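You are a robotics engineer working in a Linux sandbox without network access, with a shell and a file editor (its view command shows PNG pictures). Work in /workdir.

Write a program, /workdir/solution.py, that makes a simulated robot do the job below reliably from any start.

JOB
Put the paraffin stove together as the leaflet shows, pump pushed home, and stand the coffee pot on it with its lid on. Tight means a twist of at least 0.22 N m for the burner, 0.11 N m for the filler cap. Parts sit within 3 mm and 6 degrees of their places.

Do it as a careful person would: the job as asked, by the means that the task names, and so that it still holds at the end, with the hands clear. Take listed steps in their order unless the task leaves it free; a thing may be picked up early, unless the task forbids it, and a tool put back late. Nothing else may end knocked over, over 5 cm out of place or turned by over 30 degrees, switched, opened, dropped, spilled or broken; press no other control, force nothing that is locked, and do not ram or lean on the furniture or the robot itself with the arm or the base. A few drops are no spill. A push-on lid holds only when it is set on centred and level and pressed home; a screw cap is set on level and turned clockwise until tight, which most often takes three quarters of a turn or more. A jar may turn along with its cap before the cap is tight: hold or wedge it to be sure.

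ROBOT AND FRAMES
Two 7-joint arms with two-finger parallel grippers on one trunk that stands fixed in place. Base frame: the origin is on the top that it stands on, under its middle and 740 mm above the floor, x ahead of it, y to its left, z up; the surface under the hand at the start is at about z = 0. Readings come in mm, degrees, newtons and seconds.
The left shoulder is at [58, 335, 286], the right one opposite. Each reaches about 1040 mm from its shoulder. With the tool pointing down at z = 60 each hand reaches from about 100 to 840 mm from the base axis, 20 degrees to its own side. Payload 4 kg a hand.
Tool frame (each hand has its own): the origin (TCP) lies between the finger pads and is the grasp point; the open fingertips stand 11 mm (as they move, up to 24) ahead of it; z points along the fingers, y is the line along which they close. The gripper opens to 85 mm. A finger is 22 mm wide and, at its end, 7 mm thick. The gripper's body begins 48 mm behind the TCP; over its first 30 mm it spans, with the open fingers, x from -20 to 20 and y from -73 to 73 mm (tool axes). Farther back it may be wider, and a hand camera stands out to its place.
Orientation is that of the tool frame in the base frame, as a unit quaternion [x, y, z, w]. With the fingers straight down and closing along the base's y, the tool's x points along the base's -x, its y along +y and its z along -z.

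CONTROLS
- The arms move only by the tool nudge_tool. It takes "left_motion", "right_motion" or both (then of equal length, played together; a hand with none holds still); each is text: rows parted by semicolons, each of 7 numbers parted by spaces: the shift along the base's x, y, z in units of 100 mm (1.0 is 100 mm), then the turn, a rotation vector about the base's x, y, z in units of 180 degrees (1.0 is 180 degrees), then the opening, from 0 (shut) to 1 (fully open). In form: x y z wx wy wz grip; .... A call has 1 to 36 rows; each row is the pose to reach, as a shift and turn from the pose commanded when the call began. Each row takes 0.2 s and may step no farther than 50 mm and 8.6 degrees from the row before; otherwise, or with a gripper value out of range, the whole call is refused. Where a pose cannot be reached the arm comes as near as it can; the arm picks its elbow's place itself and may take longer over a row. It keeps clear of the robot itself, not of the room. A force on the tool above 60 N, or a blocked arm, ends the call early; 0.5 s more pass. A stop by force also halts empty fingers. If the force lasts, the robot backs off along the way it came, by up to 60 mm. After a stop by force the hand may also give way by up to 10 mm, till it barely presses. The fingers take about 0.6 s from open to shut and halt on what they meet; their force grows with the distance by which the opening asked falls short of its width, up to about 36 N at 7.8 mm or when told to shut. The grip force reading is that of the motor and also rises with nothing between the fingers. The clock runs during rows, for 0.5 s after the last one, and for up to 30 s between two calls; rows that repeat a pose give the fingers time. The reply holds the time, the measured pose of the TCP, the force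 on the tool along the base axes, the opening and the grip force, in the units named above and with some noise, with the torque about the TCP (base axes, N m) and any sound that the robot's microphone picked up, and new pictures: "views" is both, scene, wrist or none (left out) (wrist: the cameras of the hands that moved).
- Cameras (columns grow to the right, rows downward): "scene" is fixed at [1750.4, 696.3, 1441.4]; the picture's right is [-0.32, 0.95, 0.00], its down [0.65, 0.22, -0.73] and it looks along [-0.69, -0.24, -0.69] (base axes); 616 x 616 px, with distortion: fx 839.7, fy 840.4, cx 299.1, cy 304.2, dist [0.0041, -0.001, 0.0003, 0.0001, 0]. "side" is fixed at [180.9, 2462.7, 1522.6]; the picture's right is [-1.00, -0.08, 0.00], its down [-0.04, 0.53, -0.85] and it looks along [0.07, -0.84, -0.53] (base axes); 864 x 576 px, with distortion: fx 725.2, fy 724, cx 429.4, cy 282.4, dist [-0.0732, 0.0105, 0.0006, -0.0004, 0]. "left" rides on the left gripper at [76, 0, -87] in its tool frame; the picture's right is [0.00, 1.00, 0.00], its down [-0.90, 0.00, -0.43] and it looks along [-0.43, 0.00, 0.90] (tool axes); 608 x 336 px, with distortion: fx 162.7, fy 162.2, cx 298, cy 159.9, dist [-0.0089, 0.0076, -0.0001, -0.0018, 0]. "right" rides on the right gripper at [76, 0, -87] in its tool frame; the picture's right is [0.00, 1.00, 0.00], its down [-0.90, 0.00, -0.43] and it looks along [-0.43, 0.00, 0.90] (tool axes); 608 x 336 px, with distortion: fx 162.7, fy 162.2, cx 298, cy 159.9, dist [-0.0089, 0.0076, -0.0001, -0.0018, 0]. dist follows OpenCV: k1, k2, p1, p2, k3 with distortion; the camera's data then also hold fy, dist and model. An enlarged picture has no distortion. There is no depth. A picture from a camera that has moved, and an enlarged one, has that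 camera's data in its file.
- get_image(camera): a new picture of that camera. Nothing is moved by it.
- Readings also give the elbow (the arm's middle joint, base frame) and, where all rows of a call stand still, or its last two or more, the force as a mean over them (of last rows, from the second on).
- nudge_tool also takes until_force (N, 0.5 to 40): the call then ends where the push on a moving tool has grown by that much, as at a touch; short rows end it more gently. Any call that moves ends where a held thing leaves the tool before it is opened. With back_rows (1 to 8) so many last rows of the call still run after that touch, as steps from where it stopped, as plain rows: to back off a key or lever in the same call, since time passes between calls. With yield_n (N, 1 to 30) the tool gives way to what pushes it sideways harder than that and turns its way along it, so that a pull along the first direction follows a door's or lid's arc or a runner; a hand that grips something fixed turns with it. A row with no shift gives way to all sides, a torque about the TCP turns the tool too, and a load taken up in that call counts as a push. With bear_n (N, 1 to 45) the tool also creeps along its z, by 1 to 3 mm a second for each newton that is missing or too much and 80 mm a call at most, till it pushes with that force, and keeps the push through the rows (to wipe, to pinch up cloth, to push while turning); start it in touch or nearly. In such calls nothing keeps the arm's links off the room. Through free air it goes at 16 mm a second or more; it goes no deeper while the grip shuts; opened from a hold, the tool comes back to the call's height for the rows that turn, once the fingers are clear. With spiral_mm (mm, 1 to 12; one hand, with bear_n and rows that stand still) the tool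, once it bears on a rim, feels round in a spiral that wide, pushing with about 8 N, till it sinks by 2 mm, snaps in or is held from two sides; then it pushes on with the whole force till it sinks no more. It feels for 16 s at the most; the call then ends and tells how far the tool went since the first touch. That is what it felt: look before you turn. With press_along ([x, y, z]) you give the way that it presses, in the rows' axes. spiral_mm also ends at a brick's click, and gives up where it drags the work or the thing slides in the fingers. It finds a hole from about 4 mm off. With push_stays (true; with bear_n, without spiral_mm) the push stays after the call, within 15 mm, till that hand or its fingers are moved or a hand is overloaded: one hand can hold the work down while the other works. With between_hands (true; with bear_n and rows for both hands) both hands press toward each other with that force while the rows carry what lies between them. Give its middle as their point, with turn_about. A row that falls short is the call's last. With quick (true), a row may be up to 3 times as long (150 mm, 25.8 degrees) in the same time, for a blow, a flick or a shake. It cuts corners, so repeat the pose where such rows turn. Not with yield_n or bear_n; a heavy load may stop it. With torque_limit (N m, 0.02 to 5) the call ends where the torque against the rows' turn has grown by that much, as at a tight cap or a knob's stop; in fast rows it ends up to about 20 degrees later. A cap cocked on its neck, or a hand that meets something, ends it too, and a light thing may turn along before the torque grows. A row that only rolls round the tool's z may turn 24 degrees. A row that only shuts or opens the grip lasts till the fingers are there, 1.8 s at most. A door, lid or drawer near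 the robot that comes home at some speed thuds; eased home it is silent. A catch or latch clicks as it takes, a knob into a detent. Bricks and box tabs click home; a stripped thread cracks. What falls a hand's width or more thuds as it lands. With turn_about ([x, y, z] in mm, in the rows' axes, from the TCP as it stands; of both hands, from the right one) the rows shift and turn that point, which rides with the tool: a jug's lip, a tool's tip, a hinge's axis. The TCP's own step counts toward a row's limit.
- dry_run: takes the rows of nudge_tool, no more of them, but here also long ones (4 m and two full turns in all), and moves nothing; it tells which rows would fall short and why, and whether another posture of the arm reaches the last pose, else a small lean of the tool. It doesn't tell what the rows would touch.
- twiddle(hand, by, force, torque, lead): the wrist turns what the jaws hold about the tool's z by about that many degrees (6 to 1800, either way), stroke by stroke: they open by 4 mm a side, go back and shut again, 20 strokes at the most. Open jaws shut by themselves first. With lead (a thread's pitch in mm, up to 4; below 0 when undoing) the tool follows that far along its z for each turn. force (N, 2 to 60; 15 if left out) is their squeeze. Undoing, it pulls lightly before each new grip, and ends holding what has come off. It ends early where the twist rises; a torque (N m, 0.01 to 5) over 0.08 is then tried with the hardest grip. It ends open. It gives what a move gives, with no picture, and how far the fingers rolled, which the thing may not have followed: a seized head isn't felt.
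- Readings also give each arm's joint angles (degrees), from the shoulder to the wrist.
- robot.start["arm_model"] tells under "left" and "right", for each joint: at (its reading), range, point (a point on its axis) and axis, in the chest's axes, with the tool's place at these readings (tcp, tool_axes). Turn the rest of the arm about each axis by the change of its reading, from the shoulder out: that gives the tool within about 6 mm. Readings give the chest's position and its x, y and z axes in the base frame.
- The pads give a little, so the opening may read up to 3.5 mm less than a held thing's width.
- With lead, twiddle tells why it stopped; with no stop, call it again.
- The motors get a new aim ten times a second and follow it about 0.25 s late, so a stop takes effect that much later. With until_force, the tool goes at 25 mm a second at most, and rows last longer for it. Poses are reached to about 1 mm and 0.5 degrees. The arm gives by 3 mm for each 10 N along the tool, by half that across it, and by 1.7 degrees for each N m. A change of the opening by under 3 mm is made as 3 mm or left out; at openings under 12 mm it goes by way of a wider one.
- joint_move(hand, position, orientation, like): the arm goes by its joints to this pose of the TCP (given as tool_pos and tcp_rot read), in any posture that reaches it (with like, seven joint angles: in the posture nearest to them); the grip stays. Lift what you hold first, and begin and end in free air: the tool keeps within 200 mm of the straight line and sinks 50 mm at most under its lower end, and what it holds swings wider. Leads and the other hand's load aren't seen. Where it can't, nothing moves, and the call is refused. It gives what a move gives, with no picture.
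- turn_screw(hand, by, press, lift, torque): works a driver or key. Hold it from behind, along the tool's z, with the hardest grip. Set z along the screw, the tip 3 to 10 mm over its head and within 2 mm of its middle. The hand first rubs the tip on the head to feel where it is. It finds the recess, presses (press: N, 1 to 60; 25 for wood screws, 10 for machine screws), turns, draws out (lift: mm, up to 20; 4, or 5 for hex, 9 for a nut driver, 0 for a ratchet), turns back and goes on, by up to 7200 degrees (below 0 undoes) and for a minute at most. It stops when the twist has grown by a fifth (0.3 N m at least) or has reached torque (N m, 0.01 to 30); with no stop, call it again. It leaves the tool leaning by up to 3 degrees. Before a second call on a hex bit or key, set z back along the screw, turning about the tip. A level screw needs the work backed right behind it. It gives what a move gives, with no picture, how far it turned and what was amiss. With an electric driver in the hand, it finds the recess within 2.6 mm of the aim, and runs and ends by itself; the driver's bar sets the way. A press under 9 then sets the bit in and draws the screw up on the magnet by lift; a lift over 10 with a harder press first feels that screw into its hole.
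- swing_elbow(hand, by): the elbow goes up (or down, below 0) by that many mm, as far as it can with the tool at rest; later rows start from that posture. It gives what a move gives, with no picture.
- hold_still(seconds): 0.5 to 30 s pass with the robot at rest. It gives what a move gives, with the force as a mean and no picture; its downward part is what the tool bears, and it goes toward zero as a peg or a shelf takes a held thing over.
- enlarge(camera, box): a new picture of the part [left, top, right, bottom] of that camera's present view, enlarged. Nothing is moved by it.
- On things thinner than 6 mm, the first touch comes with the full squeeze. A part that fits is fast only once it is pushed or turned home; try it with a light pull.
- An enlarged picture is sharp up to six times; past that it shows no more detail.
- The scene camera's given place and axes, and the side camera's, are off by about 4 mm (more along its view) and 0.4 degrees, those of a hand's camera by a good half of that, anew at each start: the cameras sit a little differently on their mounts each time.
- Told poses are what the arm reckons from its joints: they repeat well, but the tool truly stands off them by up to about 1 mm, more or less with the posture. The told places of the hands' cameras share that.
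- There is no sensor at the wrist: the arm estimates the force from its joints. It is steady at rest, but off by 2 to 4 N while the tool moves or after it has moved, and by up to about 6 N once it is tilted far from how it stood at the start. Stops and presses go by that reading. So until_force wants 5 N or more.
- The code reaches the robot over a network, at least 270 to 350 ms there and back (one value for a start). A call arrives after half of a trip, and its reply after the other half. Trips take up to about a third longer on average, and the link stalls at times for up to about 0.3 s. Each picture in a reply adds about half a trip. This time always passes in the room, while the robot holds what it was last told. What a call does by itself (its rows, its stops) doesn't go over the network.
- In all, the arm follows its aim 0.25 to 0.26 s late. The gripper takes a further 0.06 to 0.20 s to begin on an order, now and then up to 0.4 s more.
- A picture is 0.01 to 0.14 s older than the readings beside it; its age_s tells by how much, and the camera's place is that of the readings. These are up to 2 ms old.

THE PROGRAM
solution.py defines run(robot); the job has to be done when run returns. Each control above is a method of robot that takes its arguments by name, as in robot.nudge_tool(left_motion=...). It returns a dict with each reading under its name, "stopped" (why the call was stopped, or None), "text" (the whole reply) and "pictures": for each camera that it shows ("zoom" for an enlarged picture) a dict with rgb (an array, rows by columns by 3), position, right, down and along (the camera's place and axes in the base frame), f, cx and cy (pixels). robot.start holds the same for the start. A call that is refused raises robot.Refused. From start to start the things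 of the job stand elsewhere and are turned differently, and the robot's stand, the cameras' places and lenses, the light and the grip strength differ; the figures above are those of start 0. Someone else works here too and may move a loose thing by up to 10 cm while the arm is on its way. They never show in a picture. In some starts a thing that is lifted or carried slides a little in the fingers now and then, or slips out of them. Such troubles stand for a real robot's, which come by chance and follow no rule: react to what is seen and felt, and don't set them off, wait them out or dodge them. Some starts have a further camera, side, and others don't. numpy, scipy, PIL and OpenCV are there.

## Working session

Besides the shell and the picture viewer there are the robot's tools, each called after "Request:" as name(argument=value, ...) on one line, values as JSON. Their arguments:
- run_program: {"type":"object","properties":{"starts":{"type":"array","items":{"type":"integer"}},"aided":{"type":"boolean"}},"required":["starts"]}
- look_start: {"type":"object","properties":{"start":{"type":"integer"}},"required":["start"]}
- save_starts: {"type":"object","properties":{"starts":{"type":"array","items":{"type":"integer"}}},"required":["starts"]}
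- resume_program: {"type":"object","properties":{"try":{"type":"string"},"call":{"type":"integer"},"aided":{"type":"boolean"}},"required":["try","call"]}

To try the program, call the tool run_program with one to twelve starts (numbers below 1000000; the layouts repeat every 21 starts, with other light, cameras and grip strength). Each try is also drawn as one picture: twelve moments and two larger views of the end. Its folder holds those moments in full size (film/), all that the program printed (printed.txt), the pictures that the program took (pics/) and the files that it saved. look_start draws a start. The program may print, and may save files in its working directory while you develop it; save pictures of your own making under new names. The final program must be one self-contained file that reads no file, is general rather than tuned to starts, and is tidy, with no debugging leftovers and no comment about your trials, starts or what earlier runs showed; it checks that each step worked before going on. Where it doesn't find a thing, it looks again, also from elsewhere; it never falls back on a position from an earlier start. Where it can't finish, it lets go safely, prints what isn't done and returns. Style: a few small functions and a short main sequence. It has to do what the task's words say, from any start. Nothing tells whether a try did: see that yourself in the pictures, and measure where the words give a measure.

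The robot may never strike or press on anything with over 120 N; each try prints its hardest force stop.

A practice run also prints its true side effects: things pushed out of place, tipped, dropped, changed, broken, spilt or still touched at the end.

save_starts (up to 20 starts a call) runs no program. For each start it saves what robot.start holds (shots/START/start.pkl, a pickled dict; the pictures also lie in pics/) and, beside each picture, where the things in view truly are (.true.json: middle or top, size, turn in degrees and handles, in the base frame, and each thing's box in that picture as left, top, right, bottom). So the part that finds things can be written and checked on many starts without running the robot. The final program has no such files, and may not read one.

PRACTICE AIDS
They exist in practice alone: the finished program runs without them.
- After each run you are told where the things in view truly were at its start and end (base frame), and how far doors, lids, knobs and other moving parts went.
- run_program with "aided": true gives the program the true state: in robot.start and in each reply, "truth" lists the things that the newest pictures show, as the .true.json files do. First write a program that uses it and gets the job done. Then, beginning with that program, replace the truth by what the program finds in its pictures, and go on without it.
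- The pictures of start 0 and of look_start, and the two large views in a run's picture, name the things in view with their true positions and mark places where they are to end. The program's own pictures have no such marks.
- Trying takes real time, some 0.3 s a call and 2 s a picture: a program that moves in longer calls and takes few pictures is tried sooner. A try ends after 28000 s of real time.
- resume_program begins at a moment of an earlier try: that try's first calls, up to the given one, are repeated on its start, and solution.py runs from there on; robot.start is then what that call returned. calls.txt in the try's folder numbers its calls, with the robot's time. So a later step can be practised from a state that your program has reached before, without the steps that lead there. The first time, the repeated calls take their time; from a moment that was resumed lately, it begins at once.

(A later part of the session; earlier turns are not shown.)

```bash
cd /workdir && cat dev/manip.py dev/main.py
```

```text
# ---------------------------------------------------------------- taking and placing

def close_on(hand, thing, tool, grasp):
    """From close by, goes on to the grasp and shuts the fingers."""
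    hand.settle(tool @ shift(z=-NEAR))
    hand.move(tool, 5, until_force=12)
    arrived = apart(hand.pose, tool)[0] < 4.5
    if arrived:
        hand.set_grip(0)
    if not arrived or abs(hand.opening - grasp.width) > min(3, 0.5 + grasp.width / 3):
        let_go(hand)
        thing.lost = hand.other.held is not thing
        raise hand.snagged(tool, f"missed the {thing.kind}")


def pick(hand, thing, grasp, tool, lifts):
    """Takes the thing, keeping it in view as the hand comes near, and lifts it by those shifts."""
    thing.pose = tool @ inv(grasp.pose)
    hand.other.park()
    hand.set_grip(FULL)
    hand.travel(tool @ shift(z=-HOVER))
    for _ in range(4):
        if not recheck(hand.cell, thing, [hand.zoom(thing.corners, 18)]):
            raise thing.missed()
        near = thing.pose @ grasp.pose @ shift(z=-NEAR)
        if apart(tool, near)[1] > 30:
            thing.rest_at(thing.pose)
            raise Failed(f"the {thing.kind} lies the other way round")
        if apart(hand.pose, near)[0] < 2.5:
            break
        hand.set_grip(grasp.gape)
        hand.settle(near)
    close_on(hand, thing, thing.pose @ grasp.pose, grasp)
    hand.hold(thing, grasp)
    for lift in lifts:
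        hand.settle(frame(lift) @ hand.aim, 10)


def let_go(hand):
    hand.held = None
    hand.set_grip(hand.gape)
    hand.move(hand.aim @ shift(z=-HOVER), 15)


def draw(thing, hand, grasp, tool, move):
    """Slides the thing along the table, and finds how far it has swung round the fingers."""
    pick(hand, thing, grasp, tool, [move])
    pivot, swings = frame(hand.pose[:3, 3]), product(turns(Z, 90, 1.5), grid(10, 10))
    let_go(hand)
    thing.rest_at(frame(thing.pose[:3, 3] * [1, 1, 0], thing.rest[:3, :3]))
    if locate(hand.cell, thing, [hand.zoom(thing.corners, 60)], thing.pose, swings, (3, 3, 0, 0, 0, 3), pivot) < FOUND:
        raise thing.missed()
    thing.rest_at(thing.pose)


def push(thing, hand, tool, move):
    """Pushes the thing along the table with shut fingers; it is then to be looked for."""
    hand.other.park()
    hand.set_grip(0)
    hand.travel(tool @ shift(z=-HOVER))
    hand.settle(tool @ shift(z=-NEAR))
    if not hand.move(tool, 5, until_force=12):
        hand.move(frame(move + PUSH_GAP * unit(move)) @ tool, 4, until_force=15)
    thing.rest_at(frame(unit(move) * max(0, (hand.pose - tool)[:3, 3] @ unit(move) - PUSH_GAP)) @ thing.pose)
    thing.lost, thing.dropped = True, thing.kind not in WEIGHTS
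    hand.move(frame(-5 * unit(move)) @ hand.pose, 5)
    hand.move(hand.aim @ shift(z=-HOVER), 15)


def hand_over(taker, costs):
    """Takes what the other hand holds, by a grasp that costs little later on."""
    giver, thing = taker.other, taker.other.held
    grasp, pose = meeting(taker, costs)
    taker.park()
    giver.travel(pose @ inv(giver.in_hand))
    taker.set_grip(grasp.gape)
    taker.travel(thing.pose @ grasp.pose @ shift(z=-HOVER))
    look_in_hand(giver, [hand.zoom(thing.corners, 15) for hand in (giver, taker)])
    close_on(taker, thing, thing.pose @ grasp.pose, grasp)
    taker.hold(thing, grasp)
    let_go(giver)


def tool_for(hand, spot):
    """The tool's pose with the held thing on that spot, or None where the hand can't put it there."""
    (cost,), (tool,) = grasp_costs(hand, hand.held, shift(z=3) @ spot, grasp_now(hand), lifting, hand.cell.obstacles())
    return shift(z=-3) @ tool if np.isfinite(cost) else None


def set_down(hand, spot):
    """Puts the held thing on the table."""
    thing, tool = hand.held, tool_for(hand, spot)
    if tool is None:
        raise Failed(f"the {thing.kind} can't be put down as planned")
    spot = tool @ hand.in_hand
    hand.travel(shift(z=60) @ tool)
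    hand.settle(shift(z=35) @ tool)
    look_in_hand(hand, [hand.zoom(thing.corners, 15)])
    hand.settle(shift(z=30) @ spot @ inv(hand.in_hand))
    hand.move(shift(z=-3) @ spot @ inv(hand.in_hand), 2, until_force=6)
    let_go(hand)
    thing.rest_at(spot)


def on_stove(pose):
    return bool(pose[2, 3] > 150)


def put_aside(hand):
    """Sets the held thing back, or down on the table wherever there is room for it."""
    thing = hand.held
    hand.other.park()
    spots = [spot for rest in (thing.next_rest, *thing.tumbles) for spot in free_spots(hand.cell, thing, rest, 40)]
    for spot in [thing.rest] * (not on_stove(thing.rest)) + spots:
        if tool_for(hand, spot) is not None:
            return set_down(hand, spot)
    raise Failed(f"there is no room to put the {thing.kind} down")


def started(cell, step):
    """Whether a part that is pushed or screwed in is some way in already, so that it must not be lifted."""
    off = inv(cell.the(step.base).pose @ step.seat) @ cell.the(step.kind).pose
    return bool(step.holds) and norm(off[:2, 3]) < 5 and abs(off[2, 3]) < min(20, step.entry - 6) and tilt(off) < 8


def way_out(cell, step):
    """The shifts that lift the step's part clear; one that hangs in the mouth of its seat is drawn out first."""
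    goal = cell.the(step.base).pose @ step.seat
    *aside, out = apply(inv(goal), cell.the(step.kind).pose[:3, 3])
    hanging = step.kind == "pump" and norm(aside) < 10 and out < step.entry + 5
    return [] if started(cell, step) else [(step.entry + 10 - out) * goal[:3, 2]] * int(hanging) + [60 * Z]


def back_off(cell, step):
    """Takes the hands clear after something went wrong; a held part stays in its hand."""
    goal = cell.the(step.base).pose @ step.seat
    for hand in sorted(cell.hands, key=lambda hand: not hand.held):
        hand.aim = hand.pose
        if hand.duty in ("parked", "watching") or hand.pose[2, 3] > 300:
            continue
        with suppress(Failed):
            if hand.held and not started(cell, step):
                near = norm((hand.held.pose - goal)[:3, 3]) < step.entry + 20
                hand.move(frame((step.entry + 20) * goal[:3, 2] if near else 30 * Z) @ hand.pose, 5)
            else:
                let_go(hand)


def look_before_seat(hand, step, goal, busy=None):
    """Finds the held part and its base anew; a part that can't be made out is put down, to be taken afresh."""
    if not look_in_hand(hand, watch(hand, hand.held, hand.cell.the(step.base), apply(goal, step.entry * Z), busy)):
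        put_aside(hand)
        raise Failed(f"the {step.kind} could not be made out in the fingers")


def bring(hand, step, seat):
    """Carries the held part to just before its seat."""
    goal = hand.cell.the(step.base).pose @ seat
    tool = goal @ inv(hand.in_hand)
    hand.other.park()
    hand.travel(hover(step, goal) @ tool)
    busy = hand.body_points(hand.pose, tool, tool @ shift(z=-HOVER))
    look_before_seat(hand, step, goal, busy)


def line_up(hand, step, seat):
    """Moves the part before its seat, and looks, until it is in line with it. Gives the tool's pose at the seat."""
    base = hand.cell.the(step.base)
    for _ in range(4):
        goal = base.pose @ seat
        tool = goal @ inv(hand.in_hand)
        hand.settle(hover(step, goal, 0) @ tool)
        look_before_seat(hand, step, goal)
        distance, angle = apart(tool, base.pose @ seat @ inv(hand.in_hand))
        if distance < 2.5 and angle < 1.5:
            break
    return base.pose @ seat @ inv(hand.in_hand)


def steady(hand, base, hold):
    """Takes hold of the tank."""
    tool = base.pose @ hold.pose
    hand.set_grip(hold.gape)
    hand.travel(tool @ shift(z=-HOVER))
    close_on(hand, base, tool, hold)
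    hand.duty = "holding"


def shortfall(hand, tool, way):
    return (hand.pose[:3, 3] - tool[:3, 3]) @ way


def lower(hand, step, tool, way):
    """Sets the part on its seat; where it meets an edge, it is tried a little to each side. Gives the tool's pose at the seat."""
    for aside in (0 * X, *2 * SPINS[::4, :3, 0]):
        aim = frame(aside) @ tool
        hand.settle(frame((step.entry + 3) * way) @ aim)
        hand.move(frame(-step.past * way) @ aim, 2, until_force=9)
        log("   lowered", round(shortfall(hand, aim, way), 2))  # dev
        if shortfall(hand, aim, way) <= step.slack:
            return aim
        hand.move(frame((step.entry + 3) * way) @ aim, 5)
    raise Failed(f"the {step.kind} didn't go in")


def insert(hand, step, tool, way):
    """Puts the pump's leather into the tube. Gives the tool's pose at the seat."""
    hand.settle(frame((step.entry + 3) * way) @ tool)
    hand.move(frame((step.entry - 20) * way) @ tool, 3, until_force=9)
    return tool


def push_home(hand, step, tool, way):
    """Pushes the pump in, step by step, until the hands have come as close together as it takes."""
    holder = hand.other.pose
    hand.move(frame(12 * way) @ tool, 3, until_force=20)
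    if shortfall(hand, tool, way) > 25:
        raise Failed("the pump didn't go in")
    for _ in range(20):
        short = shortfall(hand, tool, way) - shortfall(hand.other, holder, way)
        force = hand.read("contact_force") @ way
        log("   push", round(short, 1), round(force, 1))  # dev
        if force > 48 or (short < 1 and force > 12):
            break
        hand.move(frame(-3 * way) @ hand.aim, 2)
    hand.move(frame(max(0, force) / 1.4 * way) @ hand.aim, 3)


def screw(hand, step, tool, way):
    """Starts the thread with the part as it is held, then takes it squarely and turns it until it is tight.
    Where the fingers go on slipping round it, less of a margin over the twist that it needs has to do."""
    thing = hand.held
    axis, start = frame((tool @ hand.in_hand)[:3, 3]), hand.aim
    if shortfall(hand, tool, way) > 2.5:
        hand.play([shift(z=-0.2 * i) @ axis @ turn(Z, -8 * i) @ inv(axis) @ start for i in range(1, 12)], torque_limit=0.6)
    square = thing.variants(tool @ hand.in_hand) @ GRASPS[thing.kind][0].pose
    square = min(square, key=lambda pose: apart(pose, tool)[1])
    height, hand.held, stops = max(0, shortfall(hand, tool, way)), None, 0
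    hand.set_grip(hand.width + 12)
    for torque in step.torque * np.interp(range(30), (15, 22), (1, 0.75)):
        hand.settle(shift(z=height) @ square)
        stopped = hand.command("twiddle", hand=hand.side, by=120, lead=1.5, torque=float(torque), force=20)
        log("   twiddled", round(height, 2), hand.posture[6].round(), stopped)  # dev
        height, stops = max(0, height - 0.5), stops + bool(stopped)
        if stops == 2:
            break
    else:
        raise Failed(f"the {thing.kind} doesn't come tight")
    hand.aim = hand.pose


def lean_in(hand, step, tool, way):
    """Leans a leg inward as far as its socket lets it, so that it won't give under the ring and the pot."""
    pivot = tool @ hand.in_hand @ shift(z=step.entry / 2)
    hand.move(pivot @ turn(Y, -1.4) @ inv(pivot) @ tool)


def sits(hand, thing, step, limit=2.5):
    """Whether the part is seen in its place, no more than limit mm to the side."""
    cell, base = hand.cell, hand.cell.the(step.base)
    views = watch(hand, thing, base, apply(base.pose @ step.seat, step.entry * Z))
    goal = base.pose @ step.seat
    moves = grid(6, 6, 14) if step.kind != "pump" else grid(14, 14, 4)
    thing.lost = not locate(cell, thing, views, goal, moves, FREE, frame(apply(goal, thing.shape.middle)))
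    off = inv(goal) @ thing.pose
    *aside, out = apply(off, thing.shape.middle) - thing.shape.middle
    angle = np.degrees(np.arccos(min(1, off[2, 2]))) if thing.shape.symmetric else apart(off, np.eye(4))[1]
    log(f"== {thing.kind} off {norm(aside):.1f} (limit {limit:.1f}) z {out:.1f} mm {angle:.1f} deg", show(off), 'world', (thing.middle - apply(goal, thing.shape.middle)).round(1), 'base', show(base.pose))  # dev
    in_place = not thing.lost and norm(aside) < limit and abs(out) < 2.8 and angle < 5
    thing.level, thing.dropped = thing.pose[2, 3], thing.lost or (thing.dropped and not in_place)
    if not thing.lost and step.loose and tilt(thing.pose) < 2:
        thing.rest_at(frame(thing.middle) @ turn(Z, heading(thing.pose)) @ frame(-thing.shape.middle))
    return in_place


def install(hand, step):
    """Fits the part that the hand holds."""
    cell, thing, base = hand.cell, hand.held, hand.cell.the(step.base)
    (_, tool, hold), = seat_costs(hand, thing, step, grasp_now(hand))
    seat = inv(base.pose) @ tool @ hand.in_hand
    if not started(cell, step):
        bring(hand, step, seat)
        tool = step.enter(hand, step, line_up(hand, step, seat), (base.pose @ seat)[:3, 2])
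    if hold:
        steady(hand.other, base, hold)
    if step.finish:
        step.finish(hand, step, tool, (base.pose @ seat)[:3, 2])
    let_go(hand)
    thing.pose = base.pose @ seat
    if hold:
        let_go(hand.other)
    if not sits(hand, thing, step, 3 if step.loose else 2.5):
        raise Failed(f"the {thing.kind} doesn't sit in its place")
    if not step.loose:
        base.shape = base.shape.carrying(thing.shape, inv(base.pose) @ thing.pose) if step.kind == "leg" else base.shape.joined(thing.shape, step.seat)
        cell.things.remove(thing)
# ---------------------------------------------------------------- the job

# A part goes to its seat on its base along the seat's z, of which the last "entry" mm lie in or on the base.
# It may stop "slack" mm short when it is first set on. A "loose" part has nothing to hold it; it is centred to that many mm.
Step = namedtuple("Step", "kind base seat entry slack past enter finish holds torque loose", defaults=(2, 2, lower, None, (), 0, 0))
STEPS = [
    Step("pump", "tank", TUBE @ shift(z=27), 67, enter=insert, finish=push_home, holds=socket_holds(SOCKETS[1])),
    Step("filler cap", "tank", FILLER_STUD @ shift(z=78), 10, 7.5, finish=screw, holds=socket_holds(*SOCKETS), torque=0.2),
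    Step("spirit cup", "tank", shift(z=90), 14, 5),
    Step("burner", "tank", shift(z=93), 11, 8, finish=screw, holds=socket_holds(*SOCKETS), torque=0.35),
    Step("small cap", "tank", shift(z=137), 14, 6, past=8),
    Step("large cap", "tank", shift(z=137), 22, 6, past=8),
    *(Step("leg", "tank", socket @ shift(z=20), 38, 6, past=6, finish=lean_in) for socket in SOCKETS),
    Step("ring", "tank", shift(z=176), 9, 5, past=0.5, loose=1.4),
    Step("pot", "tank", shift(z=186), 3, 8, past=0.5, loose=1.7),
    Step("lid", "pot", shift(z=81.5), 11, 5, past=1.5, loose=2.5),
]
TRIES = 10


def carry_out(thing, plan, grasp, tool, lifts=(60 * Z,)):
    pick(plan.hand, thing, grasp, tool, lifts)
    while plan.after:
        plan = plan.after
        hand_over(plan.hand, plan.cost)
    if plan.spot is not None:
        set_down(plan.hand, plan.spot)


def fetch(cell, thing, step):
    """Gets the part into a hand that can fit it. Gives that hand."""
    for _ in range(8):
        for hand in cell.hands:
            if hand.held is thing:
                if np.isfinite(fit_costs(cell, thing, step, grasp_now(hand))[hand][0]):
                    return hand
                put_aside(hand)
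        if slide := choose_slide(cell, thing):
            draw(thing, *slide)
        elif choice := choose(cell, thing, step):
            carry_out(thing, *choice, way_out(cell, step))
        else:
            if shove := choose_push(cell, thing):
                push(*shove)
            thing.lost = True
            raise Failed(f"neither hand can take the {thing.kind} to its place")
    raise Failed(f"the {thing.kind} can't be got hold of in the right way")


def make_room(cell):
    """Moves the tank where both hands can't work well on it as it stands."""
    for hand in cell.hands:
        if hand.held:
            put_aside(hand)
    if choice := choose_stand(cell, STEPS):
        carry_out(cell.the("tank"), *choice)


def review(cell):
    """Looks from two sides at the loose parts on the stove. From the first that is off centre on, they count as not fitted."""
    steps = [step for step in STEPS[:cell.fitted] if step.loose]
    if not steps or any(hand.held for hand in cell.hands):
        return
    log("###### review")  # dev
    ring = cell.the("ring")
    for hand in by_handiness(cell, ring):
        hand.other.park()
        if hand.go_see(ring.middle, 280, 50, (), cell.things):
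            break
    for number, step in enumerate(steps, cell.fitted - len(steps)):
        thing = cell.the(step.kind)
        limit = min(2.9, (step.loose if step is steps[-1] else 2.3) + 0.3 * thing.refits)
        if not sits(hand, thing, step, limit) or (step.kind == "pot" and norm((thing.pose - ring.pose)[:2, 3]) > max(2.5, limit)):
            cell.fitted, thing.refits = number, thing.refits + 1
            raise Failed(f"the {step.kind} is not seen in the middle of its place")


def uncover(cell):
    """Takes the later parts off the stove again where an earlier one has to be set right."""
    for thing in [cell.the(step.kind) for step in STEPS[:cell.fitted:-1] if step.loose]:
        if on_stove(thing.pose) and not any(hand.held for hand in cell.hands):
            if not (choice := best_plan(thing, pick_costs(cell, thing, thing.pose), [Plan(0, hand) for hand in cell.hands])):
                thing.lost = True
                raise Failed(f"neither hand can take the {thing.kind} off the stove")
            carry_out(thing, *choice)
        for hand in cell.hands:
            if hand.held is thing:
                put_aside(hand)


def assemble(cell):
    """Fits the parts that are still to be fitted."""
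    review(cell)
    uncover(cell)
    for step in STEPS[cell.fitted:]:
        log("######", step.kind)  # dev
        install(fetch(cell, cell.the(step.kind), step), step)
        cell.fitted += 1
        review(cell)


def persist(cell, action):
    """Tries the action until it works; after each failure the hands draw back and whatever is missing is looked for."""
    failures = Counter()
    while failures[cell.fitted] < TRIES:
        try:
            find_lost(cell)
            return action(cell)
        except Failed as trouble:
            print(f"Trying again: {trouble}.")
            log("!!!! FAILED", trouble)  # dev
            failures[cell.fitted] += 1
            back_off(cell, STEPS[min(cell.fitted, len(STEPS) - 1)])
    raise Hopeless(f"{TRIES} tries failed")


def clear_hands(cell):
    for hand in cell.hands:
        with suppress(Failed):
            if hand.held:
                put_aside(hand)
            hand.park()


def run(robot):
    robot = begin(robot)  # dev
    cell = Cell(robot)
    try:
        survey(cell)
        persist(cell, make_room)
        persist(cell, assemble)
        print("The stove is put together and the pot stands on it with its lid on.")
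    except (Failed, Hopeless) as trouble:
        print(f"Stopped: {trouble}. Not fitted: {', '.join(step.kind for step in STEPS[cell.fitted:]) or 'nothing, but not checked'}.")
    clear_hands(cell)
    log("cpu", round(time.process_time() - robot.t0))  # dev
```

```bash
cd /workdir && cat tmp/pr.py; cat tmp/rp.py; cat dev/dbg.py; cat tmp/pf3.py; cat dev/ed2.py dev/mk.sh dev/final.sh
```

```text
exec(open('/workdir/tmp/rp.py').read().replace("for i,st in enumerate(STEPS[:9]):","for i,st in enumerate(STEPS[:6]):"))
R=Run('037_start281'); f=[f for f in R.fits if f['kind']=='pump rest'][-1]; print(show(f['pose']))
V=R.views(91); p,sc=refine(SHAPES['pump rest'],f['pose'],V,(3,3,0,0,0,3),3); print(show(p),sc)
def make(x1=-25,x2=25,t=3,yo=14,yi=8,h=22,b=12,h0=5):
    P=[box(-50,50,-20,20,0,h0)]
    for x in (x1,x2): P+=[box(x-t,x+t,-yo,yo,h0,b),box(x-t,x+t,yi,yo,b,h),box(x-t,x+t,-yo,-yi,b,h)]
    return Shape(P,step=1)
V2=R.views(114); p2=refine(SHAPES['pump rest'],shift(4,3)@p,V2,(3,3,0,0,0,3),6)[0]
sheet([overlay(v,[(make(),p)],3,True) for v in V]+[overlay(v,[(make(),p2)],2.5,True) for v in V2],'tmp/m.png')
exec(open('/workdir/dev/lib.py').read())
import re
LOG=open('/dev/null','w')
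def keep(*a): pass
def nums(s): return [float(x) for x in s.split()]
def P(a,b): return frame(nums(a),Rot.from_euler('ZYX',nums(b),degrees=True).as_matrix())
class C:
    hands=[]
    def the(s,k): return next(t for t in s.things if t.kind==k)
class Run:
    def __init__(s,run):
        s.d=f'/workdir/runs/{run}'; s.fits=[]
        with open(s.d+'/fits.pkl','rb') as f:
            while True:
                try: s.fits.append(pickle.load(f))
                except EOFError: break
        fs=sorted(glob.glob(s.d+'/pics/*_zoom.json'),key=lambda f:int(os.path.basename(f).split('_')[0]))
        J=[json.load(open(f)) for f in fs]; s.files=[f[:-5] for f in fs]; s.key=np.array([[*j['position'],j['f'],j['cx'],j['cy']] for j in J])
        s.lines=open(s.d+'/log.txt').read().split('\n')
        # fit number of every line
        n=0; s.nof=[]; s.picof={}; k=0
        for l in s.lines:
            if ' enlarge ' in l: k+=1
            if l.startswith(('   located','   mount')): n+=1; s.picof[n]=k
            s.nof.append(n)
        s.mounts=[P(a,b) for a,b in re.findall(r'mount \[([^\]]*)\] ypr \[([^\]]*)\]','\n'.join(s.lines))]
        shape=SHAPES['tank']; legs=[P(*re.search(r'deg \[([^\]]*)\] ypr \[([^\]]*)\]',l).groups()) for i,l in enumerate(s.lines) if l.startswith('== leg') and 'FAILED' not in s.lines[i+1]]
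        s.legs=legs
        for i,st in enumerate(STEPS[:9]):
            shape=shape.joined(SHAPES[st.kind],st.seat@legs[i-6] if st.kind=='leg' else st.seat)
        s.stove=shape
    def views(s,n):
        f=s.fits[n-1]; out=[]
        for v in f['views']:
            d=np.abs(s.key-[*v['told'][:3,3],v['f'],*v['centre']]).max(1)+1e-4*np.abs(np.arange(len(s.key))-s.picof[n])
            view=View(loadpic(s.files[d.argmin()]),v['mount'].copy())
            view.blockers=[(Shape(p,step=500),T) for p,T in v['blockers'] if len(p) in (4,5) and (abs(T-np.eye(4)).max()<1e-9 or len(p)==5 and len(p[0])==16)]
            out.append(view)
        return out
    def sits(s,kinds=('ring','pot')):
        for i,l in enumerate(s.lines):
            if l.startswith('== ') and l.split()[1] in kinds:
                yield l.split()[1],s.nof[i],np.array(nums(re.search(r'world \[([^\]]*)\]',l).group(1)))
END={221:((310.1,3.8),(310,3),(310,3)),223:((555.7,-10.6),(555,-13),(555,-11)),224:((218.9,79.4),(220,77),(218,78)),226:((439.7,-180.4),(439,-179),(440,-179)),
     229:((314.2,0.9),(313,2),(314,1)),231:((402.2,164.3),(403,163),(401,163)),232:((278.8,77.4),(279,78),(279,78)),235:((417.8,-40.2),(418,-40),(418,-39)),239:((160.9,81.1),(161,80),(161,81))}
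import json,pickle,glob,os,sys,time
from PIL import Image
import warnings; warnings.filterwarnings('ignore',message='Gimbal')
np.set_printoptions(precision=2,suppress=True,linewidth=200)
def loadpic(p):
    d=json.load(open(p+'.json')); d={k:(np.array(v) if isinstance(v,list) else v) for k,v in d.items()}; d['rgb']=np.array(Image.open(p+'.png').convert('RGB')); return d
def overlay(view,items,k=1.0,crop=False):
    im=cv2.resize(np.ascontiguousarray(view.rgb[:,:,::-1]),None,fx=k,fy=k,interpolation=cv2.INTER_CUBIC)
    allp=[]
    for shape,pose in items:
        t=Trace(shape,pose,view,1)
        if not len(t.local): continue
        m=t.residuals(pose,0.4)[1]; allp.append(t.pixels)
        for p,mm in zip(t.pixels,m):
            cv2.circle(im,tuple(np.int32(((p+.5)*k-.5)*16)),10,(0,255,0) if mm>.4 else (255,0,255),-1,cv2.LINE_AA,4)
    if crop and allp:
        p=np.vstack(allp)*k; a=np.maximum(p.min(0)-20,0).astype(int); b=(p.max(0)+20).astype(int); im=im[a[1]:b[1],a[0]:b[0]]
    return np.ascontiguousarray(im[::-1,::-1])
def sheet(ims,out,width=1900):
    rows=[[]];w=0
    for im in ims:
        if w+im.shape[1]>width and rows[-1]: rows.append([]);w=0
        rows[-1].append(im);w+=im.shape[1]
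    W=max(sum(i.shape[1] for i in r) for r in rows)
    M=np.zeros((sum(max(i.shape[0] for i in r) for r in rows),W,3),np.uint8);y=0
    for r in rows:
        x=0
        for i in r: M[y:y+i.shape[0],x:x+i.shape[1]]=i;x+=i.shape[1]
        y+=max(i.shape[0] for i in r)
    cv2.imwrite(out,M)
def show(T):
    return f"{T[:3,3].round(2)} ypr {Rot.from_matrix(T[:3,:3]).as_euler('ZYX',degrees=True).round(2)}"
def fitshape(make,par,free,pose,views,spread,mount=None,iters=4,reach=2.0,sd=2.0):
    from scipy.spatial import cKDTree
    par=dict(par)
    for it in range(iters):
        s=make(**par); pose,sc=refine(s,pose,views,spread,reach if it==0 else 1.0,mount)
        disp=[]
        for k in free:
            q=dict(par);q[k]+=0.02; s2=make(**q); d,i=cKDTree(s2.points).query(s.points); D=(s2.points[i]-s.points)/0.02; D[d>0.08]=0; disp.append(D)
        tree=cKDTree(s.points)
        n=len(free); sp=np.r_[spread,np.multiply([3,3,3,.3,.3,.3],mount is not None)]*np.tile([1,1,1]+[np.pi/180]*3,2)+1e-7
        H=np.diag(np.r_[1/sp**2,np.full(n,1/sd**2)]);b=np.zeros(12+n)
        sig=max(0.25,0.9*0.65**it)
        for v in views:
            t=Trace(s,pose,v,2.5)
            if not len(t.local): continue
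            gap,m=t.residuals(pose,sig); Jp,Jc=t.slopes(pose); idx=tree.query(t.local)[1]
            J=np.c_[Jp,Jc,np.array([(Jp[:,:3]*D[idx]).sum(1) for D in disp]).T]
            w=t.weight*m/(m+.2)/(3*t.scale*.3)**2
            H+=J.T@(J*w[:,None]);b+=J.T@(w*gap)
        st=np.linalg.solve(H,b); pose=twisted(pose,st[:6])
        if mount is not None: mount[:]=twisted(mount,st[6:12])
        for k,d in zip(free,st[12:]): par[k]+=d
    sdv=np.sqrt(np.diag(np.linalg.inv(H)))[12:]
    print('score',round(sc,3),show(pose)); print(' '.join(f'{k}={par[k]:.2f}({e:.2f})' for k,e in zip(free,sdv)))
    return par,pose
exec(open('/workdir/tmp/pf1.py').read())
D=load()
def make(r0,r1,z1,r2,z2,r3,z3,r4,z4,rc,zt,ri,hz0,hx1,hz1,hx2,hz2,hx3,hz3,hz4,hr,sz0,sr0,sx1,sz1,sr1,sx2,sz2,sr2,sx3,sz3,sr3):
    handle=[(44,0,hz0),(hx1,0,hz1),(hx2,0,hz2),(hx3,0,hz3),(58,0,hz4)]
    spout=[((-58,0,sz0),sr0),((sx1,0,sz1),sr1),((sx2,0,sz2),sr2),((sx3,0,sz3),sr3)]
    pieces=[lathe((r0,0),(r1,z1),(r2,z2),(r3,z3),(r4,z4),n=48),lathe((rc,80),(rc,zt),n=48)]
    pieces+=[rod(a,b,hr) for a,b in zip(handle,handle[1:])]+[rod(a,b,ra,rb) for (a,ra),(b,rb) in zip(spout,spout[1:])]
    return Shape(pieces,[lathe((ri,zt+.01),n=48)])
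par=dict(r0=56,r1=61.3,z1=6,r2=61.6,z2=34,r3=57,z3=52,r4=41.5,z4=87,rc=42,zt=91.5,ri=40.3,hz0=77.5,hx1=87,hz1=80,hx2=94,hz2=46.5,hx3=88,hz3=34.5,hz4=24.7,hr=5,
         sz0=30.5,sr0=9.3,sx1=-77.2,sz1=48.4,sr1=7.4,sx2=-83,sz2=74,sr2=5.4,sx3=-95.5,sz3=89.4,sr3=4.3)
free=[k for k in par if k not in('z3',)]; n=len(free)
poses=[frame(p[:3,3]*[1,1,0]+z*Z)@turn(Z,heading(p)) for s,_,z,p,V in D]
spread=np.array([3,3,.05,.05,.05,3]); 
old=SHAPES['pot']
print('old',np.mean([refine(old,p,d[4],(3,3,3,.05,.05,3))[1] for p,d in zip(poses,D)]))
for it in range(7):
    s=make(**par); disp=[]; sig=max(.3,.9*.7**it)
    for k in free:
        q=dict(par);q[k]+=0.02; s2=make(**q); d,i=cKDTree(s2.points).query(s.points); dd=(s2.points[i]-s.points)/0.02; dd[d>0.08]=0; disp.append(dd)
    tree=cKDTree(s.points); HH=np.eye(n)/1.**2; bb=np.zeros(n); scs=[]
    for j,(st,_,z,_,V) in enumerate(D):
        poses[j],sc=refine(s,poses[j],V,spread,2); scs.append(sc)
        poses[j]=frame(poses[j][:3,3]*[1,1,0]+z*Z)@turn(Z,heading(poses[j]))
        H=np.diag(np.r_[1/(np.array([3,3,.6,.3,.3,3])*([1]*3+[np.pi/180]*3))**2,np.zeros(n)]); b=np.zeros(6+n)
        for v in V:
            t=Trace(s,poses[j],v,2.5)
            if not len(t.local): continue
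            gap,m=t.residuals(poses[j],sig); Jp,_=t.slopes(poses[j]); idx=tree.query(t.local)[1]
            J=np.c_[Jp,np.array([(Jp[:,:3]*dd[idx]).sum(1) for dd in disp]).T]; w=t.weight*m/(m+.2)/(3*t.scale*.3)**2
            H+=J.T@(J*w[:,None]); b+=J.T@(w*gap)
        K=H[6:,:6]@inv(H[:6,:6]); HH+=H[6:,6:]-K@H[:6,6:]; bb+=b[6:]-K@b[:6]
    for k,d in zip(free,np.linalg.solve(HH,bb)): par[k]+=1.3*d
    print(it,np.mean(scs).round(3),' '.join(f'{k}={par[k]:.1f}' for k in par),flush=True)
s=make(**par)
for name,sh in (('old',old),('new',s)):
    F=[refine(sh,p,d[4],(3,3,3,2,2,3)) for p,d in zip(poses,D)]; dz=np.array([f[0][2,3]-d[2] for f,d in zip(F,D)]); on=np.array([d[2]>0 for d in D])
    print(name,'score',np.mean([f[1] for f in F]).round(3),'min',np.min([f[1] for f in F]).round(2),'dz table',dz[~on].mean().round(2),dz[~on].std().round(2),'stove',dz[on].mean().round(2),dz[on].std().round(2),'tilt',np.mean([tilt(f[0]) for f in F]).round(2))
pickle.dump(par,open('tmp/potpar.pkl','wb'))
c=[]
for (st,_,z,_,V),p in zip(D,poses):
    for v in V:
        ray=unit(v.pose[:3,3]-apply(p,[0,0,45])); c.append((abs(ray[2])+2*abs(ray@p[:3,0]),p,v))
c.sort(key=lambda e:e[0]); sheet([overlay(v,[(s,p)],1.9,True) for _,p,v in c[:4]],'tmp/m.png')
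def sub(p,a,b):
    p='/workdir/dev/'+p+'.py'; s=open(p).read()
    assert s.count(a)==1,(p,a,s.count(a)); open(p,'w').write(s.replace(a,b))
def cut(p,start,end,new):
    p='/workdir/dev/'+p+'.py'; s=open(p).read(); a=s.index(start); b=s.index(end,a) if end else len(s)
    open(p,'w').write(s[:a]+new+s[b:])
cd /workdir/dev; for f in head geo vision motion parts look find plan manip main; do cat $f.py; echo; echo; done > ../solution.py; cat dbg.py devrun.py $1 >> ../solution.py
cd /workdir/dev; for f in head geo vision motion parts look find plan manip main; do grep -v '  # dev$' $f.py; echo; echo; done | python3 -c "
import re,sys
sys.stdout.write(re.sub(r'\n{4,}','\n\n\n',sys.stdin.read()).rstrip()+'\n')" > ${1:-../solution.py}
```

```bash
cd /workdir && grep -n "ring\|pot\|FAILED\|review" runs/037_start272/log.txt | sed -n 1,200p | cut -c1-220 | awk '/###### ring/{f=1} f' | head -150
```

```text
822:###### ring
823:plan ring left 0.6 grasp 9 first 0.2 None
830:   located ring 0.60 [ 158.49 -140.02    0.06] ypr [147.88  -0.    -0.01] moved [-0.75  0.34  0.12] ypr [-0. -0. -0.] [0.6  0.6  0.19 0.6 ]
834:   located ring 0.60 [ 158.93 -139.83    0.3 ] ypr [147.88  -0.    -0.01] moved [-0.27 -0.39  0.23] ypr [ 0. -0. -0.] [0.6  0.6  0.38 0.17]
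848:   located ring 0.61 [538.82  57.17 223.39] ypr [-74.6   -0.45  -0.05] moved [ 0.72  0.25 -0.79] ypr [ 0.46 -0.54  0.07] [0.61 0.61 0.57 0.35]
855:   located ring 0.60 [537.94  57.66 191.47] ypr [-75.18   0.14  -0.1 ] moved [-0.43 -0.08  0.43] ypr [-0.13  0.14 -0.11] [0.6  0.6  0.38 0.21]
866:   located ring 0.62 [538.37  57.17 175.61] ypr [43.74 -0.01 -0.26] moved [1.24 0.69 0.36] ypr [118.88  -0.01  -0.26] [0.62 0.62 0.61 0.38]
867:== ring off 1.1 (limit 3.0) z 0.1 mm 0.3 deg [ 0.39 -1.03  0.1 ] ypr [-1.27 -0.01 -0.26] world [ 1.  -0.4  0.1] base [537.36  57.62  -0.49] ypr [45.01 -0.   -0.  ]
868:###### review
880:   located ring 0.63 [539.63  57.59 175.35] ypr [41.21 -0.1   0.38] moved [ 1.21 -0.59 -0.26] ypr [-2.53 -0.1   0.38] [0.63 0.63 0.59 0.63]
881:== ring off 1.5 (limit 1.4) z 0.7 mm 0.4 deg [ 1.44 -0.23  0.72] ypr [-4.35 -0.1   0.38] world [1.2 0.8 0.7] base [538.46  56.72  -1.37] ypr [45.56 -0.   -0.  ]
882:!!!! FAILED the ring is not seen in the middle of its place
883:###### ring
884:plan ring left 0.6 grasp 9 first 0.3 None
891:   located ring 0.66 [539.28  58.98 175.54] ypr [-78.79  -0.     0.  ] moved [-1.47 -0.09  0.19] ypr [-0. -0.  0.] [0.66 0.66 0.66 0.52]
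895:   located ring 0.69 [539.52  59.15 175.81] ypr [-78.79  -0.     0.  ] moved [-0.12  0.27  0.27] ypr [-0. -0.  0.] [0.69 0.69 0.69 0.69]
908:   located ring 0.74 [538.21  56.04 221.8 ] ypr [-74.55  -0.46   0.02] moved [-0.08 -0.75 -0.01] ypr [ 0.1  -0.36  0.15] [0.74 0.74 0.21 0.4 ]
915:   located ring 0.61 [537.27  58.44 191.35] ypr [-75.11   0.37  -0.05] moved [ 0.14 -0.84 -0.  ] ypr [ 0.02  0.37 -0.13] [0.61 0.61 0.24 0.34]
926:   located ring 0.54 [540.    58.53 175.54] ypr [46.63  0.1  -0.08] moved [0.08 2.94 0.23] ypr [120.5    0.1   -0.08] [0.48 0.54 0.47 0.35]
927:== ring off 3.5 (limit 3.0) z -0.0 mm 0.1 deg [ 3.19 -1.5  -0.05] ypr [ 0.01  0.1  -0.08] world [ 3.3  1.3 -0. ] base [536.72  57.24  -0.41] ypr [46.62 -0.   -0.  ]
928:!!!! FAILED the ring doesn't sit in its place
930:###### ring
931:plan ring left 0.6 grasp 0 first 0.3 None
937:   located ring 0.72 [539.4   57.27 176.09] ypr [46.63 -0.   -0.  ] moved [-1.34 -0.43  0.54] ypr [-0. -0. -0.] [0.72 0.72 0.72 0.71]
941:   located ring 0.72 [539.35  57.22 176.44] ypr [46.63 -0.   -0.  ] moved [-0.08  0.    0.35] ypr [-0. -0. -0.] [0.72 0.72 0.35 0.72]
955:   located ring 0.54 [538.22  58.58 223.65] ypr [46.81 -0.37 -0.07] moved [ 1.9  -0.73  0.92] ypr [ 0.18 -0.15 -0.15] [0.54 0.54 0.43 0.33]
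962:   located ring 0.45 [539.36  58.01 191.8 ] ypr [45.4  -0.11 -0.29] moved [ 1.05 -0.04 -0.05] ypr [ 0.29 -0.06 -0.1 ] [0.45 0.45 0.44 0.33]
973:   located ring 0.54 [538.15  55.52 176.11] ypr [44.49 -0.22 -0.29] moved [-1.21 -1.15 -0.35] ypr [-0.41 -0.22 -0.29] [0.54 0.54 0.51 0.54]
974:== ring off 1.7 (limit 3.0) z -0.3 mm 0.4 deg [-1.3  -1.15 -0.28] ypr [-0.58 -0.22 -0.29] world [-0.1 -1.7 -0.3] base [538.26  57.26   0.39] ypr [45.07 -0.   -0.  ]
975:###### review
987:   located ring 0.63 [537.4   55.72 176.87] ypr [43.97 -0.07 -0.35] moved [-0.38  0.64  0.76] ypr [-0.52 -0.07 -0.35] [0.63 0.63 0.63 0.63]
988:== ring off 2.0 (limit 1.7) z 0.6 mm 0.4 deg [-1.93 -0.52  0.63] ypr [-1.13 -0.07 -0.35] world [-1.  -1.7  0.6] base [538.39  57.45   0.24] ypr [45.1 -0.  -0. ]
989:!!!! FAILED the ring is not seen in the middle of its place
990:###### ring
991:plan ring right 0.6 grasp 9 first 0.3 None
998:   located ring 0.70 [535.58  55.65 175.88] ypr [-76.03  -0.     0.  ] moved [-0.35 -1.76 -0.99] ypr [-0. -0.  0.] [0.7 0.7 0.7 0.7]
1002:   located ring 0.71 [536.01  55.73 175.87] ypr [-76.03  -0.     0.  ] moved [ 0.02  0.43 -0.01] ypr [-0. -0.  0.] [0.71 0.71 0.72 0.72]
1015:   located ring 0.53 [537.02  55.7  224.09] ypr [-75.03  -0.49   0.67] moved [ 1.8  -1.39 -0.17] ypr [ 0.06 -0.49  0.67] [0.53 0.53 0.53 0.42]
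1022:   located ring 0.48 [538.26  57.1  191.89] ypr [-74.4   -0.38  -0.26] moved [0.61 0.17 0.38] ypr [ 0.06 -0.31 -0.4 ] [0.48 0.48 0.48 0.2 ]
1033:   located ring 0.58 [539.14  58.55 175.59] ypr [44.73  0.13 -0.57] moved [-0.19  1.23 -0.26] ypr [119.43   0.13  -0.57] [0.58 0.57 0.58 0.58]
1034:== ring off 0.9 (limit 3.0) z -0.4 mm 0.6 deg [ 0.85 -0.44 -0.38] ypr [-0.62  0.13 -0.57] world [ 0.9  0.3 -0.4] base [538.23  58.26  -0.03] ypr [45.35 -0.   -0.  ]
1035:###### review
1047:   located ring 0.63 [540.31  58.69 175.37] ypr [45.98 -0.14  0.28] moved [ 0.92 -0.77 -0.22] ypr [ 1.25 -0.14  0.28] [0.63 0.63 0.62 0.62]
1048:== ring off 2.4 (limit 2.0) z 0.9 mm 0.3 deg [2.39 0.06 0.87] ypr [ 0.45 -0.14  0.28] world [1.6 1.7 0.9] base [538.68  56.94  -1.5 ] ypr [45.53 -0.   -0.  ]
1049:!!!! FAILED the ring is not seen in the middle of its place
1050:###### ring
1051:plan ring left 0.6 grasp 0 first 0.3 None
1058:   located ring 0.70 [539.99  59.48 176.07] ypr [45.98 -0.   -0.  ] moved [0.35 0.8  0.7 ] ypr [-0. -0. -0.] [0.7 0.7 0.7 0.7]
1062:   located ring 0.72 [540.1   59.22 176.18] ypr [45.98 -0.   -0.  ] moved [-0.11 -0.26  0.11] ypr [-0. -0. -0.] [0.72 0.72 0.72 0.35]
1076:   located ring 0.49 [539.33  57.94 221.4 ] ypr [45.5   1.29  0.51] moved [ 0.88 -0.17 -1.16] ypr [0.13 1.31 0.25] [0.49 0.49 0.41 0.41]
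1083:   located ring 0.51 [538.56  58.08 193.69] ypr [44.9  -1.33 -0.29] moved [0.97 0.06 1.26] ypr [-0.09 -1.32 -0.35] [0.51 0.51 0.28 0.35]
1090:   located ring 0.46 [540.07  58.51 191.8 ] ypr [45.09 -0.33 -0.  ] moved [ 1.93 -0.75 -0.2 ] ypr [ 0.05 -0.37 -0.01] [0.46 0.46 0.3  0.34]
1101:   located ring 0.55 [536.67  55.73 176.23] ypr [45.68 -0.14 -0.28] moved [-2.12  0.12 -0.19] ypr [ 0.7  -0.14 -0.28] [0.55 0.55 0.51 0.55]
1102:== ring off 2.0 (limit 3.0) z -0.3 mm 0.3 deg [-2.01  0.1  -0.32] ypr [ 0.58 -0.14 -0.28] world [-1.5 -1.3 -0.3] base [538.15  57.09   0.55] ypr [45.1 -0.  -0. ]
1103:###### review
1115:   located ring 0.63 [536.23  56.19 176.41] ypr [45.21 -0.11 -0.26] moved [0.03 0.6  0.18] ypr [-0.47 -0.11 -0.26] [0.63 0.63 0.63 0.36]
1116:== ring off 2.7 (limit 2.3) z 0.6 mm 0.3 deg [-2.6   0.58  0.62] ypr [ 0.12 -0.11 -0.26] world [-2.3 -1.4  0.6] base [538.48  57.62  -0.21] ypr [45.09 -0.   -0.  ]
1117:!!!! FAILED the ring is not seen in the middle of its place
1118:###### ring
1119:plan ring right 0.6 grasp 9 first 0.3 None
1126:   located ring 0.73 [534.54  55.97 175.64] ypr [-74.79  -0.     0.  ] moved [-0.22 -1.67 -0.77] ypr [-0. -0.  0.] [0.73 0.73 0.72 0.73]
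1130:   located ring 0.72 [534.49  56.12 175.72] ypr [-74.79  -0.     0.  ] moved [-0.15 -0.01  0.08] ypr [ 0. -0.  0.] [0.72 0.72 0.71 0.71]
1143:   located ring 0.53 [537.39  55.62 223.75] ypr [-74.88  -0.59   0.6 ] moved [ 1.04 -1.48 -0.47] ypr [-0.09 -0.37  0.75] [0.53 0.53 0.54 0.32]
1150:   located ring 0.51 [538.18  57.21 192.17] ypr [-75.34  -0.31  -0.36] moved [ 0.74 -0.21  0.61] ypr [-0.47 -0.24 -0.57] [0.51 0.51 0.29 0.49]
1161:   located ring 0.56 [538.54  58.89 175.58] ypr [44.48  0.1  -0.64] moved [-0.63  0.8  -0.35] ypr [119.12   0.1   -0.64] [0.56 0.56 0.56 0.5 ]
1162:== ring off 0.9 (limit 3.0) z -0.3 mm 0.6 deg [ 0.82  0.3  -0.28] ypr [-0.85  0.1  -0.64] world [ 0.3  0.8 -0.3] base [538.17  58.1   -0.14] ypr [45.33 -0.    0.  ]
1163:###### review
1175:   located ring 0.63 [539.44  58.98 175.52] ypr [45.59 -0.13  0.28] moved [ 0.71 -0.63 -0.07] ypr [ 1.1  -0.13  0.28] [0.63 0.63 0.54 0.64]
1176:== ring off 2.3 (limit 2.6) z 0.7 mm 0.3 deg [2.16 0.82 0.74] ypr [ 0.03 -0.12  0.28] world [0.9 2.1 0.7] base [538.52  56.86  -1.23] ypr [45.56 -0.    0.  ]
1177:###### pot
1185:   located pot 0.61 [765.06 602.89  -1.14] ypr [ 9.99 -0.    0.01] moved [-0.36 -0.16 -1.2 ] ypr [-0.09 -0.   -0.  ] [0.61 0.61 0.61 0.61]
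1191:   located pot 0.50 [765.15 603.1    0.83] ypr [ 9.67 -0.    0.01] moved [0.12 0.19 1.98] ypr [-0.32 -0.    0.  ] [0.5  0.5  0.4  0.42]
1194:   located pot 0.50 [765.31 603.46   0.84] ypr [ 9.6  -0.    0.01] moved [0.22 0.32 0.01] ypr [-0.07 -0.    0.  ] [0.5 0.5 0.4 0.5]
1202:   located pot 0.51 [658.37 648.8   -0.  ] ypr [12.56 -0.    0.01] moved [ 4.11 -0.97 -0.  ] ypr [2.48 0.   0.  ] [0.51 0.52 0.53 0.45]
1203:plan pot left 0.7 grasp 15 first 0.4 None
1209:   located pot 0.55 [658.   649.03  -0.77] ypr [12.95 -0.    0.01] moved [-0.31  0.31 -0.77] ypr [0.39 0.   0.  ] [0.55 0.55 0.55 0.45]
1213:   located pot 0.56 [657.97 648.75  -1.09] ypr [12.86 -0.    0.01] moved [-0.09 -0.26 -0.32] ypr [-0.09 -0.   -0.  ] [0.56 0.56 0.4  0.41]
1230:   located pot 0.48 [539.12  56.81 227.41] ypr [45.98  0.33  0.37] moved [ 0.18 -0.37  0.41] ypr [0.65 0.33 0.08] [0.48 0.46 0.41 0.37]
1237:   located pot 0.50 [540.48  56.96 195.28] ypr [46.2  -0.28 -1.1 ] moved [ 0.58 -0.99  1.08] ypr [ 0.22 -0.44 -1.1 ] [0.48 0.48 0.43 0.5 ]
1248:   located pot 0.51 [540.28  56.69 186.35] ypr [45.53 -0.22 -0.92] moved [-0.22 -0.87  1.13] ypr [-0.31 -0.22 -0.92] [0.51 0.51 0.52 0.46]
1249:== pot off 0.3 (limit 3.0) z 1.5 mm 1.0 deg [-0.14 -0.59  1.47] ypr [-0.32 -0.22 -0.92] world [-0.3 -0.1  1.5] base [539.96  57.2   -1.12] ypr [45.84 -0.    0.  ]
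1250:###### review
1267:   located ring 0.64 [540.9   58.21 176.34] ypr [46.33  0.3  -0.75] moved [ 0.48 -1.55  0.83] ypr [ 0.74  0.3  -0.75] [0.64 0.64 0.64 0.37]
1268:== ring off 2.5 (limit 2.9) z 1.7 mm 0.8 deg [ 2.39 -0.68  1.74] ypr [ 0.85  0.3  -0.75] world [2.1 1.3 1.7] base [538.74  56.99  -1.4 ] ypr [45.48 -0.    0.  ]
1274:   located pot 0.46 [540.04  56.31 185.27] ypr [45.75  0.11 -0.02] moved [-0.26 -0.84 -1.06] ypr [ 0.23  0.11 -0.02] [0.46 0.46 0.3  0.46]
1275:== pot off 1.6 (limit 1.7) z 0.8 mm 0.4 deg [ 0.52 -1.48  0.78] ypr [ 0.35  0.11 -0.02] world [ 1.5 -0.6  0.8] base [538.62  56.99  -1.51] ypr [45.4 -0.   0. ]
1303:   located pot 0.52 [539.99  56.55 185.88] ypr [45.78 -0.   -0.  ] moved [0.05 0.19 0.61] ypr [ 0.02 -0.   -0.  ] [0.52 0.52 0.52 0.43]
1310:   located pot 0.49 [540.04  56.5  185.7 ] ypr [45.91  0.   -0.  ] moved [-0.   -0.08 -0.18] ypr [ 0.13  0.   -0.  ] [0.49 0.49 0.38 0.49]
1321:   located pot 0.51 [540.2   56.45 185.45] ypr [45.65  0.   -0.  ] moved [ 0.07 -0.15 -0.25] ypr [-0.26 -0.   -0.  ] [0.51 0.51 0.24 0.51]
1324:###### review
1339:   located ring 0.64 [540.8   58.12 176.59] ypr [46.29  0.22 -0.71] moved [-0.16 -0.06  0.25] ypr [-0.04  0.22 -0.71] [0.64 0.64 0.64 0.4 ]
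1340:== ring off 2.5 (limit 2.9) z 1.6 mm 0.7 deg [ 2.43 -0.59  1.65] ypr [ 0.69  0.22 -0.71] world [2.1 1.4 1.6] base [538.68  56.79  -1.06] ypr [45.6 -0.   0. ]
1346:   located pot 0.44 [540.25  55.99 185.82] ypr [45.61  0.15 -0.59] moved [-0.29 -0.36  0.36] ypr [-0.04  0.15 -0.59] [0.44 0.44 0.44 0.29]
1347:== pot off 1.4 (limit 2.3) z 1.1 mm 0.6 deg [ 0.54 -1.74  1.1 ] ypr [ 0.09  0.15 -0.59] world [ 1.4 -0.4  1.1] base [538.63  56.83  -1.28] ypr [45.53 -0.    0.  ]
1352:   located pot 0.45 [539.98  56.42 185.55] ypr [45.48 -0.   -0.  ] moved [-0.    0.03 -0.27] ypr [-0.13 -0.   -0.  ] [0.45 0.45 0.44 0.36]
```

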